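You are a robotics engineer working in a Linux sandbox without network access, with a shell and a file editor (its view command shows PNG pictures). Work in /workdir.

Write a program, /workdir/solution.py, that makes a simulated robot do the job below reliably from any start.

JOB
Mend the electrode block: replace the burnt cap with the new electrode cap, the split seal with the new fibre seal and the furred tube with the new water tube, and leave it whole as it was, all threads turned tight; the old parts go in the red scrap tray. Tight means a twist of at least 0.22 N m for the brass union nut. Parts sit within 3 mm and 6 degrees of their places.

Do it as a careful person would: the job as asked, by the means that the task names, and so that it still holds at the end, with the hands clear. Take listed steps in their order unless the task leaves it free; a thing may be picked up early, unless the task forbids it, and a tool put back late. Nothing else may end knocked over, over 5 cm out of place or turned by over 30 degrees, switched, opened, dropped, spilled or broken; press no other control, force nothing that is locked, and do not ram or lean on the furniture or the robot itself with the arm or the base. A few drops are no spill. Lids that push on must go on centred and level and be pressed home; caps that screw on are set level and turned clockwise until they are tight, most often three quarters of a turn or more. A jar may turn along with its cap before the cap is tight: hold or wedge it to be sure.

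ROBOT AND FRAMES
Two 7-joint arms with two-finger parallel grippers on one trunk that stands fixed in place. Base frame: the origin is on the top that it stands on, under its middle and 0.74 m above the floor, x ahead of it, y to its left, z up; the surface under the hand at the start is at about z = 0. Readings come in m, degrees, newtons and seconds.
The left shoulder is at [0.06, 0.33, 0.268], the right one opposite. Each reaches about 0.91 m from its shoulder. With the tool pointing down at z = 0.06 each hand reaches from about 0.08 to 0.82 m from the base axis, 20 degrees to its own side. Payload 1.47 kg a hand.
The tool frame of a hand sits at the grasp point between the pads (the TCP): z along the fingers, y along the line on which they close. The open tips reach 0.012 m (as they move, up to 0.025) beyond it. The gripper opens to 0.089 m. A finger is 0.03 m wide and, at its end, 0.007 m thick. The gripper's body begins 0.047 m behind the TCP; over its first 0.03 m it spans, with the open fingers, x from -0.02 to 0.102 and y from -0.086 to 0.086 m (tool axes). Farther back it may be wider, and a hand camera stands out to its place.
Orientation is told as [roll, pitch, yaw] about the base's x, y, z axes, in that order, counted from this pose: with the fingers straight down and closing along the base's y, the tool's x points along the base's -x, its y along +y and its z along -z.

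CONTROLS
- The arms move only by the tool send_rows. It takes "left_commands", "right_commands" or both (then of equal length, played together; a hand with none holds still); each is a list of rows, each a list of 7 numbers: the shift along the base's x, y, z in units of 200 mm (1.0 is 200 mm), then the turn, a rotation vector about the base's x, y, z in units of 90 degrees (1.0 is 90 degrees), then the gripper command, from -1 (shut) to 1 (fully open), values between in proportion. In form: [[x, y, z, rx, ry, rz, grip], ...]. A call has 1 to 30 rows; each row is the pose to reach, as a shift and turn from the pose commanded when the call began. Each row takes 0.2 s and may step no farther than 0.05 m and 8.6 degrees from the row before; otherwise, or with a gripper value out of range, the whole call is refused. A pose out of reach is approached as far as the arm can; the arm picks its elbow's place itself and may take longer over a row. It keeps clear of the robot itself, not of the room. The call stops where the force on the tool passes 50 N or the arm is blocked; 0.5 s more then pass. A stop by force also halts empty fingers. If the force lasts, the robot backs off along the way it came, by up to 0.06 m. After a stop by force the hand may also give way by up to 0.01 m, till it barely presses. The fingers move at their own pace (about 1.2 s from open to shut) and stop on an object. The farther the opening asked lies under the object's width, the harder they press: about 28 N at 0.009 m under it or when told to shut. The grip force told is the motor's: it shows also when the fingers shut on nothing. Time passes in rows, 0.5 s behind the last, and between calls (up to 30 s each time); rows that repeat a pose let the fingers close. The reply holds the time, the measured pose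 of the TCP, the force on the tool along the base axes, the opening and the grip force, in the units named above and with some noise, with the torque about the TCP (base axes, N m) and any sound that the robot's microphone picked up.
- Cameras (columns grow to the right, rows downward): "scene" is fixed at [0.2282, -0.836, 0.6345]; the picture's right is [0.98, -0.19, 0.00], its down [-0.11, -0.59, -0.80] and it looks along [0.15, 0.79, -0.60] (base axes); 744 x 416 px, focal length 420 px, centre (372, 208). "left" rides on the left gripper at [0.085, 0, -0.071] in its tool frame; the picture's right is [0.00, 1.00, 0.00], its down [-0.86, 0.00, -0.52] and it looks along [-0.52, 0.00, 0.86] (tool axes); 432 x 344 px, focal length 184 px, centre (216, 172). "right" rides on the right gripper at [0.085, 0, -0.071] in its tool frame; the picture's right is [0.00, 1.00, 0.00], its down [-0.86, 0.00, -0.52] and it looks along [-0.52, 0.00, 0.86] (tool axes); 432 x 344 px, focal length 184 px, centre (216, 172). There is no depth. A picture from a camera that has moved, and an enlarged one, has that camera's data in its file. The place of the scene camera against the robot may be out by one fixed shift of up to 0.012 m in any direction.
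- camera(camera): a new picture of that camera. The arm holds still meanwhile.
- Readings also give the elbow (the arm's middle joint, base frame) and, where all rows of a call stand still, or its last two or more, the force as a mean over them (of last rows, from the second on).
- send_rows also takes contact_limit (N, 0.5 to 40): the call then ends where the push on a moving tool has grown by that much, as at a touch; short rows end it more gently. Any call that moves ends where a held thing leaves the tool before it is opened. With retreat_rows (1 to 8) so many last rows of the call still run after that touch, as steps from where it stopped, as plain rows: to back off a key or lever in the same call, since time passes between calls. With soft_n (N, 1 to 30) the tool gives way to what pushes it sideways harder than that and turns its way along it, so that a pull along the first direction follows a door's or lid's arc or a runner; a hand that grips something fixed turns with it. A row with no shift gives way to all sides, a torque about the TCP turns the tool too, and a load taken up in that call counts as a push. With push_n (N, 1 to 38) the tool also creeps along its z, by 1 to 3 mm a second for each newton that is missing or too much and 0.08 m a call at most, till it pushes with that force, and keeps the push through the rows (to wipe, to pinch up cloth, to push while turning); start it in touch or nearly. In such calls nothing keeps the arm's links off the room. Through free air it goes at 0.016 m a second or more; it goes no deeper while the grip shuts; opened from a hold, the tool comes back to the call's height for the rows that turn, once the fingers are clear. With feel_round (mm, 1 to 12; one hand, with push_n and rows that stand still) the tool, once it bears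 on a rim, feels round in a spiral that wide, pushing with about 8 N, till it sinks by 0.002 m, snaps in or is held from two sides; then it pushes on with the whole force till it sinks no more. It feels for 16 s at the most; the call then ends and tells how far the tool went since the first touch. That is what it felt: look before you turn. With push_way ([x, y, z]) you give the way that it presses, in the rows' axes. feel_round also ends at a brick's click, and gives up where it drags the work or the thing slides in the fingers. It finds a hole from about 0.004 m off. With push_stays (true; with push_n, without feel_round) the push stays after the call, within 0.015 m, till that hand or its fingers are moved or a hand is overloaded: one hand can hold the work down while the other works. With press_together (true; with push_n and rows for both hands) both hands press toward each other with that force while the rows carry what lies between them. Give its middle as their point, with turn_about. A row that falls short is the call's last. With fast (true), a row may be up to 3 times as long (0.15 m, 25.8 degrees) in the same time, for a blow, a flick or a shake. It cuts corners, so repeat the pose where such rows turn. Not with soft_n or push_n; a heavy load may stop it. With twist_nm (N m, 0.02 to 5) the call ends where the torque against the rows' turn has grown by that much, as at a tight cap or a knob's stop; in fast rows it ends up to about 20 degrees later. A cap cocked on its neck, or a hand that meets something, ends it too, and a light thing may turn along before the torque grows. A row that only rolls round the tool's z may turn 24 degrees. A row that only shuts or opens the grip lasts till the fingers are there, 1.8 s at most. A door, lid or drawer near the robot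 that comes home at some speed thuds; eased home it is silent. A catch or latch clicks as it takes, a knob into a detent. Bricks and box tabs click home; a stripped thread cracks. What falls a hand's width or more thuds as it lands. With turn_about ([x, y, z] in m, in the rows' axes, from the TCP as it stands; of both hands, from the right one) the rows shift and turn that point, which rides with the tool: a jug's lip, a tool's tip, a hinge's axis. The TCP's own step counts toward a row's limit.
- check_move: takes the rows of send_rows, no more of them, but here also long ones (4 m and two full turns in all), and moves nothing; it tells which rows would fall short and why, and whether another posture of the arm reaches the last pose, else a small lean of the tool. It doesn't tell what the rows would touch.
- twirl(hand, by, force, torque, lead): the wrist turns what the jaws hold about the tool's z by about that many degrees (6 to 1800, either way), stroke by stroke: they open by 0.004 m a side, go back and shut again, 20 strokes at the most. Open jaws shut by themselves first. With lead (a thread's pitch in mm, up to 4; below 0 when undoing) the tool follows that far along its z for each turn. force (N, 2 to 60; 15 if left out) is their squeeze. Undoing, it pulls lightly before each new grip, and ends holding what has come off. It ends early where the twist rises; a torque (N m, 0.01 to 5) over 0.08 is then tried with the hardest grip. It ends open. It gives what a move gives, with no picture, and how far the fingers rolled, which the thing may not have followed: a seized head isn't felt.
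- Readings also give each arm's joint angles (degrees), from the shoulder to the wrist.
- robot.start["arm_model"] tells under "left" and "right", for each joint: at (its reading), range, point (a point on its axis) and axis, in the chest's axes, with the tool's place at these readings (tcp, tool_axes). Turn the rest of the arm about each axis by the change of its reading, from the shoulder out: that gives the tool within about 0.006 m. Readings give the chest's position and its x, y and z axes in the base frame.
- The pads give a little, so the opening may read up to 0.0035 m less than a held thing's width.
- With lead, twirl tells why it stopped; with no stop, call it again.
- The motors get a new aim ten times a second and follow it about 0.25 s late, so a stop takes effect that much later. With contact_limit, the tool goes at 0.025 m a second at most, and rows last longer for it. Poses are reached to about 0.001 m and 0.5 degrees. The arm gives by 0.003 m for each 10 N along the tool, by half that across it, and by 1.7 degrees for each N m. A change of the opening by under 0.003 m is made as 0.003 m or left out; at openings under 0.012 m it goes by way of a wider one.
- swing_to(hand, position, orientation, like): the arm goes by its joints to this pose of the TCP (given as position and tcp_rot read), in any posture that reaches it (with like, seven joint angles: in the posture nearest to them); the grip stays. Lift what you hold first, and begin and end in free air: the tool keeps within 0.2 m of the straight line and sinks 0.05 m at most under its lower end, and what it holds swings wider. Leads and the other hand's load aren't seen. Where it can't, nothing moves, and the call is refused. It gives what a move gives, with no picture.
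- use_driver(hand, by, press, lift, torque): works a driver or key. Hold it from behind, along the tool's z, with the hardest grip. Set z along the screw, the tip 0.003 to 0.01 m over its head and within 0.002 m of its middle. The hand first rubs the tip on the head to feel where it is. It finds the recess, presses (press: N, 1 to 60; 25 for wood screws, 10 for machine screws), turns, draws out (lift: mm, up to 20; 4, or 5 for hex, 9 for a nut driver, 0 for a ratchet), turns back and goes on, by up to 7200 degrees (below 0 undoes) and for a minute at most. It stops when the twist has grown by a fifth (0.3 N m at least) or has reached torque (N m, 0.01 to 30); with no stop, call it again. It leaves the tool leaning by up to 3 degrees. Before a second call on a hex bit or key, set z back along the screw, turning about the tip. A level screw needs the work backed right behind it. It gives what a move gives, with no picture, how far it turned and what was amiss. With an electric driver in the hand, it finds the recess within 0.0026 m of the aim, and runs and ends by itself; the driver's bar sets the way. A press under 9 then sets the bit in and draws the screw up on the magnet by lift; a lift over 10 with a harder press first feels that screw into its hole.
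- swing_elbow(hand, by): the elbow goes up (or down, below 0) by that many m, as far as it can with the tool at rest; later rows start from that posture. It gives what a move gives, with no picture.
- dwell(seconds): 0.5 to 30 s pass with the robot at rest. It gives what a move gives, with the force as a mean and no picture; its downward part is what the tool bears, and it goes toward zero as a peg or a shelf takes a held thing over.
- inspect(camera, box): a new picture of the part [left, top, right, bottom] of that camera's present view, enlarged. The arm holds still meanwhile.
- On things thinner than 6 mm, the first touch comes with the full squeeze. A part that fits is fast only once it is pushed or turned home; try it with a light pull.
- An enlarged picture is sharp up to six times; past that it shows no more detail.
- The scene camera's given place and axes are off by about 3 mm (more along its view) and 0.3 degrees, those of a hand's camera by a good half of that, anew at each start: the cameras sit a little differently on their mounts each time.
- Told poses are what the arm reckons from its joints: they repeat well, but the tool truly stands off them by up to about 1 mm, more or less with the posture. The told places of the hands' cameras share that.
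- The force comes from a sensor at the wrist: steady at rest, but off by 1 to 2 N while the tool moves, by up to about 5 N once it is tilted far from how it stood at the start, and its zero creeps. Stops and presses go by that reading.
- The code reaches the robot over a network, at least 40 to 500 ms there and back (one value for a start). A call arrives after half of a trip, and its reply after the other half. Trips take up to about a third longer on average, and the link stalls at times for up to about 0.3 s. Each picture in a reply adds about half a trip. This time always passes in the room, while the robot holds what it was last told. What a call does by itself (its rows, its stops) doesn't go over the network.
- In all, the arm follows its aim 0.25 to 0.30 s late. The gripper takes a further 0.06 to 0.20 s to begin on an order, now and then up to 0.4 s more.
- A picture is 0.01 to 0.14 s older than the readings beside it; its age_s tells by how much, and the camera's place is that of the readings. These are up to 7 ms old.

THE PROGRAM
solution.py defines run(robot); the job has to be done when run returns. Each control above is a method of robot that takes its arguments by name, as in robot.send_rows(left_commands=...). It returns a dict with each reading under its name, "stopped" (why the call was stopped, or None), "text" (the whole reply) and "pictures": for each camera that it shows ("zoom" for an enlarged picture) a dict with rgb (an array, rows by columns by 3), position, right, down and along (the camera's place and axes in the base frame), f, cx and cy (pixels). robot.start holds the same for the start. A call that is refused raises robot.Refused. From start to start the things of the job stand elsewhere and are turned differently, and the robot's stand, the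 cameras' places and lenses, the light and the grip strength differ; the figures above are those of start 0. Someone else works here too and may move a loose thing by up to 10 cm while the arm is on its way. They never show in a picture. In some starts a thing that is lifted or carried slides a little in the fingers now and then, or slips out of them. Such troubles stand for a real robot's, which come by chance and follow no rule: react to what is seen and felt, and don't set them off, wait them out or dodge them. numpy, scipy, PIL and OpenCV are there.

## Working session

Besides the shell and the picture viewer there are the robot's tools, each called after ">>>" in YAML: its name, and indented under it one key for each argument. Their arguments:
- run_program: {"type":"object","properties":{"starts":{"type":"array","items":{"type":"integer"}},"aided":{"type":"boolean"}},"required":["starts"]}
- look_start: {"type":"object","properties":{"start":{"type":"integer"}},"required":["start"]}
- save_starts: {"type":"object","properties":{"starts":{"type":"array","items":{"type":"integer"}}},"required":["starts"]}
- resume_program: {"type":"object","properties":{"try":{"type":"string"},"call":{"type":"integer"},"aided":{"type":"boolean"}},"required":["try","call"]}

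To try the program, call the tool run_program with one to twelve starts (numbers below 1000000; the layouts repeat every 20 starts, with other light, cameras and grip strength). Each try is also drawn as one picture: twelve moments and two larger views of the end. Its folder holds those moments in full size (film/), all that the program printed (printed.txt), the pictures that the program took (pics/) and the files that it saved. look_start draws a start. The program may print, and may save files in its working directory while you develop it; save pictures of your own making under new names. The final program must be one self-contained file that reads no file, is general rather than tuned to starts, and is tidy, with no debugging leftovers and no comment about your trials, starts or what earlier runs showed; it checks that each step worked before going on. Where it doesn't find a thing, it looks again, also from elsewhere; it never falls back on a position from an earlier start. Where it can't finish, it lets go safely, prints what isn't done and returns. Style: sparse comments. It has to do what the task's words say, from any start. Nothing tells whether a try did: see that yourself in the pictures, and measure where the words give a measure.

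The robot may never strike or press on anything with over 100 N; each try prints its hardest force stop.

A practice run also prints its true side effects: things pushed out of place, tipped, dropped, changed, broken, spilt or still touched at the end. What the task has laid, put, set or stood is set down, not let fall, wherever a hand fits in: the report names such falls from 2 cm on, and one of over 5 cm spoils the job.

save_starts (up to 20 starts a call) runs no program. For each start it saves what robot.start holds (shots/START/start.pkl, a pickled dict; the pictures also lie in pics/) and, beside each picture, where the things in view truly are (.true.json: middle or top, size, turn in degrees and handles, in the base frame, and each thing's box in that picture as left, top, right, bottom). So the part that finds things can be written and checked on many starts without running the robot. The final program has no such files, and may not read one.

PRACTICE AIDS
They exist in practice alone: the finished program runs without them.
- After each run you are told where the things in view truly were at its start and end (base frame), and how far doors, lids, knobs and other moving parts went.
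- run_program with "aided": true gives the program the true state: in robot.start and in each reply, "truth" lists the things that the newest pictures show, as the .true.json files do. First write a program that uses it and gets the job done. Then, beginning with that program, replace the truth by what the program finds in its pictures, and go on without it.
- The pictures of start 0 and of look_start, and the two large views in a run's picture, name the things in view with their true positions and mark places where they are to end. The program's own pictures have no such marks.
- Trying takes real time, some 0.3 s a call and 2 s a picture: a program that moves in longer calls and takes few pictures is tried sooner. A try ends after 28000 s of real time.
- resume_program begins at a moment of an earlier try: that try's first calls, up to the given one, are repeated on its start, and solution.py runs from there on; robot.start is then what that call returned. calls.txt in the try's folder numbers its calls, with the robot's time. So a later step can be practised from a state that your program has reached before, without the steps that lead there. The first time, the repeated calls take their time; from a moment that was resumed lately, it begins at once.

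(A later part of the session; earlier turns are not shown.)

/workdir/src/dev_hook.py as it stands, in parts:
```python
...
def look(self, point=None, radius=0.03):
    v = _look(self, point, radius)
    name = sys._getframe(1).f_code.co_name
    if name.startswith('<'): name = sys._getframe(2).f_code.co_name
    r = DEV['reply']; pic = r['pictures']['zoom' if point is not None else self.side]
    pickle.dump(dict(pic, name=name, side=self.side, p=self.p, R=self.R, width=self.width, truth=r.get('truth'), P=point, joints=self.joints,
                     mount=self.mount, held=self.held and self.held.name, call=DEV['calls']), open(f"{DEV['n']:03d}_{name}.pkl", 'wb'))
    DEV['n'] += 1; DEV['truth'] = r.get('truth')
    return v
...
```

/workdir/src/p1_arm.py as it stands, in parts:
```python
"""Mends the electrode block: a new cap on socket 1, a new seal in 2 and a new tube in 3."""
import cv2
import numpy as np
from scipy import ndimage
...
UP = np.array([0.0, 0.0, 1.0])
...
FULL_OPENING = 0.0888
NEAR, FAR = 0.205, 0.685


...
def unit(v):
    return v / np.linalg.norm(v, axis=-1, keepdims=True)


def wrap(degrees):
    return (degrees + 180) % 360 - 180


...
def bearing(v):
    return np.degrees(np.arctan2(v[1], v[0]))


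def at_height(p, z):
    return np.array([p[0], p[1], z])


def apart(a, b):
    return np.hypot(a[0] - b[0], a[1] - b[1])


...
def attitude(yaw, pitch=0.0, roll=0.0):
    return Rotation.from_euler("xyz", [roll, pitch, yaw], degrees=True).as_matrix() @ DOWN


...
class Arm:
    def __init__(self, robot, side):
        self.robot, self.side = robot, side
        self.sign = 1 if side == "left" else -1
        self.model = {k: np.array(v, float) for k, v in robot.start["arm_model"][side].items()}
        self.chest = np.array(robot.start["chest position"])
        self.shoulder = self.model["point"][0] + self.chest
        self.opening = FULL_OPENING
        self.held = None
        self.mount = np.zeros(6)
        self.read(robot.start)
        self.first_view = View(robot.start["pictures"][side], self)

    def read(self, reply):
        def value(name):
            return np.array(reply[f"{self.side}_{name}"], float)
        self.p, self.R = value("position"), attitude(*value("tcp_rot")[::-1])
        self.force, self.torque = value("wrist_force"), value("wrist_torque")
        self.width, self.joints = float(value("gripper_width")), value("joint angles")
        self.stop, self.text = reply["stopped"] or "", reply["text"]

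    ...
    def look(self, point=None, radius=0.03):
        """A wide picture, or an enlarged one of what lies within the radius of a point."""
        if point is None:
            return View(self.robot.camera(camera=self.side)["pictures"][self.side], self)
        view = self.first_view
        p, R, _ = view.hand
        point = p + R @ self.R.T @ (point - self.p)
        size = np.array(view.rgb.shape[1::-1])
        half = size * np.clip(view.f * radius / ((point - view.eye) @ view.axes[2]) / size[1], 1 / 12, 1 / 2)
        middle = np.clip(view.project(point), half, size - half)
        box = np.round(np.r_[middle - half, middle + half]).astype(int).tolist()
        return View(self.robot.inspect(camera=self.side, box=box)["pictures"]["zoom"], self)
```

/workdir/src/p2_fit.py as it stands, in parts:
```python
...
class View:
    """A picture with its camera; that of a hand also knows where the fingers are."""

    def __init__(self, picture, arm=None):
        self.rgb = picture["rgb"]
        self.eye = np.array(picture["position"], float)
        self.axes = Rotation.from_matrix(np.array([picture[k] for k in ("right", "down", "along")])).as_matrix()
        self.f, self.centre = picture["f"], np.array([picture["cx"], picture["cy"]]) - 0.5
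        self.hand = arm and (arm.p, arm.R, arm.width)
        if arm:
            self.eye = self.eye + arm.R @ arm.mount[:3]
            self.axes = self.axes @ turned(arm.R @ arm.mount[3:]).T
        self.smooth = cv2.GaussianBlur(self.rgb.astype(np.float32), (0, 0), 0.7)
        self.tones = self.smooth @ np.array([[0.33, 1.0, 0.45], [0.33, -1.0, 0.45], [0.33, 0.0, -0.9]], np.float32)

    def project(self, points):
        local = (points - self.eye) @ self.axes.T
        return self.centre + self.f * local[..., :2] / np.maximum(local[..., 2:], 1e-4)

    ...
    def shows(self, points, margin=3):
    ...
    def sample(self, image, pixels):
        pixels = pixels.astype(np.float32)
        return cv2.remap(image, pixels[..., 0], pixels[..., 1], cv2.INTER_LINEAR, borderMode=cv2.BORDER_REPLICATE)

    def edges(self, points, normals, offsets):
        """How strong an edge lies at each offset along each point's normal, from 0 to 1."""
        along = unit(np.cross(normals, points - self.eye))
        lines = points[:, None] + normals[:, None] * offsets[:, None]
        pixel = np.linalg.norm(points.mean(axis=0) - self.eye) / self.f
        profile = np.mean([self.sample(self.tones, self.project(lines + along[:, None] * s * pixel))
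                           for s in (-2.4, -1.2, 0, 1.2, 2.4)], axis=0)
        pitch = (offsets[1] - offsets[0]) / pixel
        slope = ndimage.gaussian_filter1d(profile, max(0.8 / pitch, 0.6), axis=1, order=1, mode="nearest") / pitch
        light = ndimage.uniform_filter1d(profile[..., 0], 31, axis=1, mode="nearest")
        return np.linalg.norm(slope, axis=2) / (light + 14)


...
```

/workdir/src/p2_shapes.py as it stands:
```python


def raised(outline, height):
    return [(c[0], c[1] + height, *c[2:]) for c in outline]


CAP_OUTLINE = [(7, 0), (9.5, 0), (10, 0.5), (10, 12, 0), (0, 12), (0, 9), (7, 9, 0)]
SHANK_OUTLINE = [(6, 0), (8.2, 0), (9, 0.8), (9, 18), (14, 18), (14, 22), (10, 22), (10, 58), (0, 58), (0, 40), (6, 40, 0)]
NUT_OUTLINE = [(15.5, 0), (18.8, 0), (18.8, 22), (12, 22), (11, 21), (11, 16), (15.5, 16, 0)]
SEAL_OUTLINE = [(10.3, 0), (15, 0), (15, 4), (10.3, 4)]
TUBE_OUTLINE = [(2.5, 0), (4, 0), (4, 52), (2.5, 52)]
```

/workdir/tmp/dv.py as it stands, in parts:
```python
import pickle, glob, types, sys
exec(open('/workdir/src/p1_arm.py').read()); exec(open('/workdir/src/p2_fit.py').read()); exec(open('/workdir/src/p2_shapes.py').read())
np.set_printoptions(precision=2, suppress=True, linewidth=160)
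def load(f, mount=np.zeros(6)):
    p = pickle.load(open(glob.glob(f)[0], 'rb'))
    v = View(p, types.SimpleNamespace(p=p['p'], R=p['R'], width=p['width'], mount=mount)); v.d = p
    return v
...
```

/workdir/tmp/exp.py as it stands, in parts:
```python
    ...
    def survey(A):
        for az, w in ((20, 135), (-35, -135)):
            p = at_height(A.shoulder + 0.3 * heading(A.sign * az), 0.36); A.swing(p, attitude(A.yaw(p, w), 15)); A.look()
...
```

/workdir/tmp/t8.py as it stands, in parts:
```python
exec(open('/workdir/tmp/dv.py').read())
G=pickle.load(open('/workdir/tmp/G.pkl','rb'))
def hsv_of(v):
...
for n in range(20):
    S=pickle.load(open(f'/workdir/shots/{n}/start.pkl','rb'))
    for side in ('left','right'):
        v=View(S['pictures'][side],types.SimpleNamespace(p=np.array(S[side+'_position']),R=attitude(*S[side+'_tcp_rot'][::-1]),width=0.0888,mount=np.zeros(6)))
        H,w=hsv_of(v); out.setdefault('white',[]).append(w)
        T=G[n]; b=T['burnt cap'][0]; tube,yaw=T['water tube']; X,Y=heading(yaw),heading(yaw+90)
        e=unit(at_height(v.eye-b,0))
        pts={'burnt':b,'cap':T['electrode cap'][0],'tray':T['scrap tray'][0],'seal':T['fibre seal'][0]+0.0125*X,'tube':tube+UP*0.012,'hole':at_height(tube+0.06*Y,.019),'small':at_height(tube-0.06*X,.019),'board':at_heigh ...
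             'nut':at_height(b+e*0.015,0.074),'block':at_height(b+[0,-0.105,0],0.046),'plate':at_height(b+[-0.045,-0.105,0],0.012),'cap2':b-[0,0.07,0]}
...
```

```bash
cd /workdir && python - <<'EOF'
s=open('/workdir/src/p2_fit.py').read()
s=s.replace('''        self.tones = self.smooth @''','''        self.white = self.table_colour() if white is None else white
        self.hsv = cv2.cvtColor(self.smooth / self.white, cv2.COLOR_RGB2HSV)
        self.tones = self.smooth @''')
s=s.replace("def __init__(self, picture, arm=None):","def __init__(self, picture, arm=None, white=None):")
s=s.replace('''    def project(self, points):
''','''    def table_colour(self):
        upper = self.smooth[:len(self.smooth) * 3 // 5].reshape(-1, 3)
        grey = (np.ptp(upper, axis=1) < 0.3 * upper.max(axis=1)) & (upper.max(axis=1) > 50)
        return np.median(upper[grey], axis=0)

    def project(self, points):
''')
s=s.replace('''    def edges(self, points''','''    def blobs(self, mask, z):
        """The patches of a mask that lie wholly in the picture, laid onto the level plane at z."""
        found = []
        for outline in cv2.findContours(mask.astype(np.uint8), cv2.RETR_EXTERNAL, cv2.CHAIN_APPROX_NONE)[0]:
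            outline = outline[:, 0]
            if outline.min() < 1 or np.any(outline.max(axis=0) > np.array(mask.shape[::-1]) - 2):
                continue
            ground = self.ground(outline, z)
            middle, (a, b), angle = cv2.minAreaRect(ground[:, :2].astype(np.float32))
            pixel = (ground[0] - self.eye) @ self.axes[2] / self.f
            if apart(middle, self.eye) < 1.6 * (self.eye[2] - z):
                found.append(Blob(at_height(middle, z), max(a, b) + pixel, min(a, b) + pixel, angle + 90 * (a < b)))
        return found

    def edges(self, points''')
open('/workdir/src/p2_fit.py','w').write(s)
s=open('/workdir/src/p1_arm.py').read()
s=s.replace('''["pictures"][self.side], self)
        view''','''["pictures"][self.side], self, self.first_view.white)
        view''').replace('''["pictures"]["zoom"], self)''','''["pictures"]["zoom"], self, view.white)''')
s=s.replace('import cv2\n','from collections import namedtuple\nfrom itertools import combinations\n\nimport cv2\n')
s=s.replace('''NEAR, FAR = 0.205, 0.685
''','''NEAR, FAR = 0.19, 0.69

Blob = namedtuple("Blob", "middle length width heading")
''')
open('/workdir/src/p1_arm.py','w').write(s)
EOF
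cat > src/p3_find.py <<'EOF'


class Colour(namedtuple("Colour", "hue spread saturation value")):
    """A range of colours, with the table taken as white."""

    def __call__(self, hsv):
        hue, saturation, value = np.moveaxis(hsv, -1, 0)
        return ((np.abs(wrap(hue - self.hue)) <= self.spread) & (self.saturation[0] <= saturation)
                & (saturation <= self.saturation[1]) & (self.value[0] <= value) & (value <= self.value[1]))


COPPER = Colour(20, 8, (0.36, 1), (0.45, 9))
BRASS = Colour(39, 8, (0.55, 1), (0.35, 9))
RED = Colour(0, 9, (0.5, 1), (0.4, 9))
BLUE = Colour(220, 15, (0.3, 1), (0.25, 9))
BURNT = Colour(15, 25, (0.12, 0.6), (0.05, 0.6))

SOCKET_PITCH, HOLE_PITCH = 0.07, 0.06
BOARD_TOP, TRAY_RIM, TRAY_FLOOR = 0.019, 0.036, 0.004
TRAY_SIZE = 0.162, 0.122


def rows_of_four(points, pitch, slack):
    """Evenly spaced rows among the points, each from left to right."""
    for a, b in combinations(sorted(points, key=lambda p: -p[1]), 2):
        if abs(apart(a, b) - 3 * pitch) < 1.5 * slack:
            row = np.array([min(points, key=lambda p: apart(p, a + (b - a) * t)) for t in np.arange(4) / 3])
            even = row.mean(axis=0) + np.outer(np.arange(4) - 1.5, unit(b - a)) * pitch
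            if np.abs(row - even).max() < slack:
                yield even


def find_sockets(view):
    nuts = [b.middle for b in view.blobs(BRASS(view.hsv), 0.069) if 0.026 < b.length < 0.07 and b.width > 0.012]
    for row in rows_of_four(nuts, SOCKET_PITCH, 0.01):
        if np.sum(COPPER(view.colours(row + UP * 0.03))) >= 3:
            yield row * [1, 1, 0]


def shade(view):
    """The brightness of each pixel against that of its surroundings."""
    grey = view.tones[..., 0]
    return grey / (cv2.medianBlur(grey.astype(np.uint8), 31) + 1.0)


def find_board(view):
    """The parts board's row of big holes, and its small holes with the least empty one first."""
    shades = shade(view)
    holes = [b.middle for b in view.blobs((shades < 0.66) & (view.hsv[..., 1] < 0.35), BOARD_TOP)
             if 0.015 < b.width and b.length < 0.028]
    darkest = ndimage.minimum_filter(shades, 3)
    for row in rows_of_four(holes, HOLE_PITCH, 0.004):
        inward = np.cross(UP, row[1] - row[0])
        sides = [(view.sample(darkest, view.project(small)[None])[0], small) for small in (row + inward, row - inward)]
        dark, small = min(sides, key=lambda side: np.sort(side[0])[1])
        if np.sort(dark)[1] < 0.8 and view.shows(small).all():
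            yield row, small[np.argsort(-dark)]


def find_tray(view):
    red = cv2.morphologyEx(RED(view.hsv).astype(np.uint8), cv2.MORPH_CLOSE, np.ones((3, 3)))
    for blob in view.blobs(red, TRAY_RIM - 0.004):
        if -0.012 < blob.length - TRAY_SIZE[0] < 0.035 and -0.012 < blob.width - TRAY_SIZE[1] < 0.035:
            yield blob
EOF
python - <<'EOF'
s=open('/workdir/src/p2_fit.py').read()
s=s.replace('''    def blobs(self''','''    def colours(self, points):
        columns, rows = np.clip(np.round(self.project(points)).astype(int), 0, np.array(self.rgb.shape[1::-1]) - 1).T
        return self.hsv[rows, columns]

    def blobs(self''')
open('/workdir/src/p2_fit.py','w').write(s)
s=open('/workdir/tmp/dv.py').read()
s=s.replace("exec(open('/workdir/src/p2_shapes.py').read())","exec(open('/workdir/src/p2_shapes.py').read()); exec(open('/workdir/src/p3_find.py').read())")
s=s.replace("v = View(p, types.SimpleNamespace(p=p['p'], R=p['R'], width=p['width'], mount=mount)); v.d = p","v = View(p, types.SimpleNamespace(p=p['p'], R=p['R'], width=p['width'], mount=p.get('mount', np.zeros(6)) if mount is None else mount), p.get('white', None if p['P'] is None else np.float32([140,133,124]))); v.d = p").replace("mount=np.zeros(6)):","mount=None):")
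open('/workdir/tmp/dv.py','w').write(s)
s=open('/workdir/src/dev_hook.py').read()
s=s.replace("mount=self.mount,","mount=self.mount, white=v.white,")
open('/workdir/src/dev_hook.py','w').write(s)
EOF
cat > tmp/t9.py <<'EOF'
exec(open('/workdir/tmp/dv.py').read())
G=pickle.load(open('/workdir/tmp/G.pkl','rb'))
def test(v,n,tag):
    T=G[n%20]; b=T['burnt cap'][0]; s=f'{tag:9s}'
    s+=' sock '+str([((r[0]-b)[:2]*1000).round().tolist()+[round(bearing(r[0]-r[3])-90)] for r in find_sockets(v)])
    s+=' tube '+str([((sm[0]-T['water tube'][0])[:2]*1000).round().tolist() for r,sm in find_board(v)])
    s+=' tray '+str([((t.middle-T['scrap tray'][0])[:2]*1000).round().tolist()+[round((t.heading-T['scrap tray'][1]+90)%180-90)] for t in find_tray(v)])
    s+=' cap '+str([((t.middle-T['electrode cap'][0])[:2]*1000).round().tolist() for t in v.blobs(COPPER(v.hsv),0.011) if 0.015<t.width<0.028 and t.length<0.045])
    s+=' seal '+str([((t.middle-T['fibre seal'][0])[:2]*1000).round().tolist() for t in v.blobs(BLUE(v.hsv),0.028) if 0.024<t.width and t.length<0.042])
    print(s.replace('.0',''))
for f in sorted(glob.glob('/workdir/runs/016*/*survey.pkl')): test(load(f),22,f[-14:-8])
for n in range(20):
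    S=pickle.load(open(f'/workdir/shots/{n}/start.pkl','rb'))
    for side in ('left','right'):
        v=View(S['pictures'][side],types.SimpleNamespace(p=np.array(S[side+'_position']),R=attitude(*S[side+'_tcp_rot'][::-1]),width=0.0888,mount=np.zeros(6)))
        test(v,n,f'{n} {side}')
EOF
python tmp/t9.py
```

```text
000_su    sock [[1, 7, -2]] tube [[2, 2]] tray [] cap [[565, -238], [2, 2]] seal [[3, 2]]
001_su    sock [[-3, 4, 1]] tube [] tray [] cap [[232, -267], [-0, 0]] seal [[1, 2]]
006_su    sock [[-10, -7, -1]] tube [] tray [[-3, -3, 0]] cap [] seal []
007_su    sock [[-3, -2, -1]] tube [] tray [[-3, 2, 0]] cap [[231, -215]] seal []
0 left    sock [[-2, 2, 0]] tube [[2, 2]] tray [] cap [[528, 56], [157, -58]] seal [[3, 2]]
0 right   sock [[-1, -0, 0]] tube [] tray [] cap [[628, 127], [140, 4]] seal []
1 left    sock [[-1, 3, 0]] tube [[-1, -0]] tray [] cap [[-1, 2]] seal []
1 right   sock [[-1, 0, 0]] tube [] tray [[-2, 4, 0]] cap [[-2, 1], [-76, 238]] seal []
2 left    sock [] tube [[1, 3]] tray [] cap [[221, -288]] seal [[-0, 4]]
2 right   sock [[-1, 1, 0]] tube [] tray [] cap [[470, -263], [470, -328]] seal []
3 left    sock [[-1, 2, 0]] tube [[-1, -0]] tray [] cap [[439, 223], [113, 139], [0, 1]] seal [[-0, -0]]
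3 right   sock [[1, 1, -1]] tube [] tray [] cap [[118, 200], [2, 1]] seal []
4 left    sock [[2, -2, 0]] tube [[2, -2]] tray [] cap [[499, 186], [128, 93], [2, -2]] seal [[2, -2]]
4 right   sock [[0, -3, 0]] tube [] tray [] cap [[426, 86], [122, 171]] seal []
5 left    sock [[-4, 2, 0]] tube [[-2, -0]] tray [] cap [[591, 234], [199, 38], [-2, 1]] seal [[-1, 1]]
5 right   sock [[1, -2, 0]] tube [] tray [[2, 1, 0]] cap [[200, 94], [2, -1]] seal []
6 left    sock [] tube [[-2, 0]] tray [] cap [[627, 170]] seal []
6 right   sock [[-1, 1, 0]] tube [] tray [] cap [] seal []
7 left    sock [[0, 3, 0]] tube [[2, 1]] tray [] cap [[1, 0]] seal [[2, 1]]
7 right   sock [[0, -0, 0]] tube [] tray [[2, 1, 0]] cap [[157, 279], [1, -0], [-68, 222]] seal []
8 left    sock [[1, 4, 0]] tube [[0, -0]] tray [] cap [[610, -152], [254, -241]] seal [[2, -0]]
8 right   sock [[-1, -2, 0]] tube [] tray [] cap [[529, -148]] seal []
9 left    sock [[-3, 4, 0]] tube [[-2, -1]] tray [] cap [[243, 356], [-3, 3], [-120, 186]] seal [[1, -0]]
9 right   sock [[1, -1, -1]] tube [] tray [[2, 6, 0]] cap [[-1, 1], [-121, 249]] seal []
10 left   sock [] tube [[1, -1]] tray [] cap [] seal [[-0, -1]]
10 right  sock [[-1, 1, 0]] tube [] tray [] cap [] seal []
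11 left   sock [[0, -1, 0]] tube [[2, -2]] tray [] cap [[770, 215], [618, 167], [252, 39]] seal [[1, -2]]
11 right  sock [] tube [] tray [] cap [[239, 120]] seal []
12 left   sock [[3, 5, 0]] tube [[3, 2]] tray [] cap [[638, -33], [260, -114]] seal [[3, 1]]
12 right  sock [[2, -2, -1]] tube [] tray [] cap [[624, 66]] seal []
13 left   sock [[-1, 4, 0]] tube [[0, -0]] tray [] cap [[314, 112], [-2, 2]] seal [[2, -1]]
13 right  sock [[-0, 4, 0]] tube [] tray [[-1, 3, 1]] cap [[-1, 5], [-115, 64]] seal []
14 left   sock [[-0, 5, 0]] tube [[1, -0]] tray [] cap [[640, 287], [512, 221], [196, 38], [2, 2]] seal []
14 right  sock [[-1, 0, 0]] tube [] tray [] cap [[462, 34], [-1, 1]] seal []
15 left   sock [[-2, -1, 1]] tube [[-2, -1]] tray [] cap [[437, 369], [201, 118], [-1, -0]] seal [[-1, 0]]
15 right  sock [[2, -0, 0]] tube [] tray [[1, 1, 0]] cap [[182, 195]] seal []
16 left   sock [[2, 3, 0]] tube [] tray [] cap [[232, 57], [2, 1]] seal []
16 right  sock [] tube [] tray [] cap [[-2, -2]] seal []
17 left   sock [[0, -1, 0]] tube [[2, -2]] tray [] cap [[0, -0], [-147, 95]] seal [[2, -1]]
17 right  sock [[3, 0, 0]] tube [] tray [] cap [[0, 1], [-144, 164]] seal []
18 left   sock [[-5, 1, 0]] tube [[-3, -0]] tray [] cap [[502, 123], [128, -59], [-4, 0]] seal [[-3, 0]]
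18 right  sock [[-1, 2, 0]] tube [] tray [] cap [[-2, -1]] seal []
19 left   sock [] tube [[-1, -1]] tray [] cap [[311, -166]] seal [[-1, 0]]
19 right  sock [[3, -3, 0]] tube [] tray [] cap [[309, -78]] seal []
```

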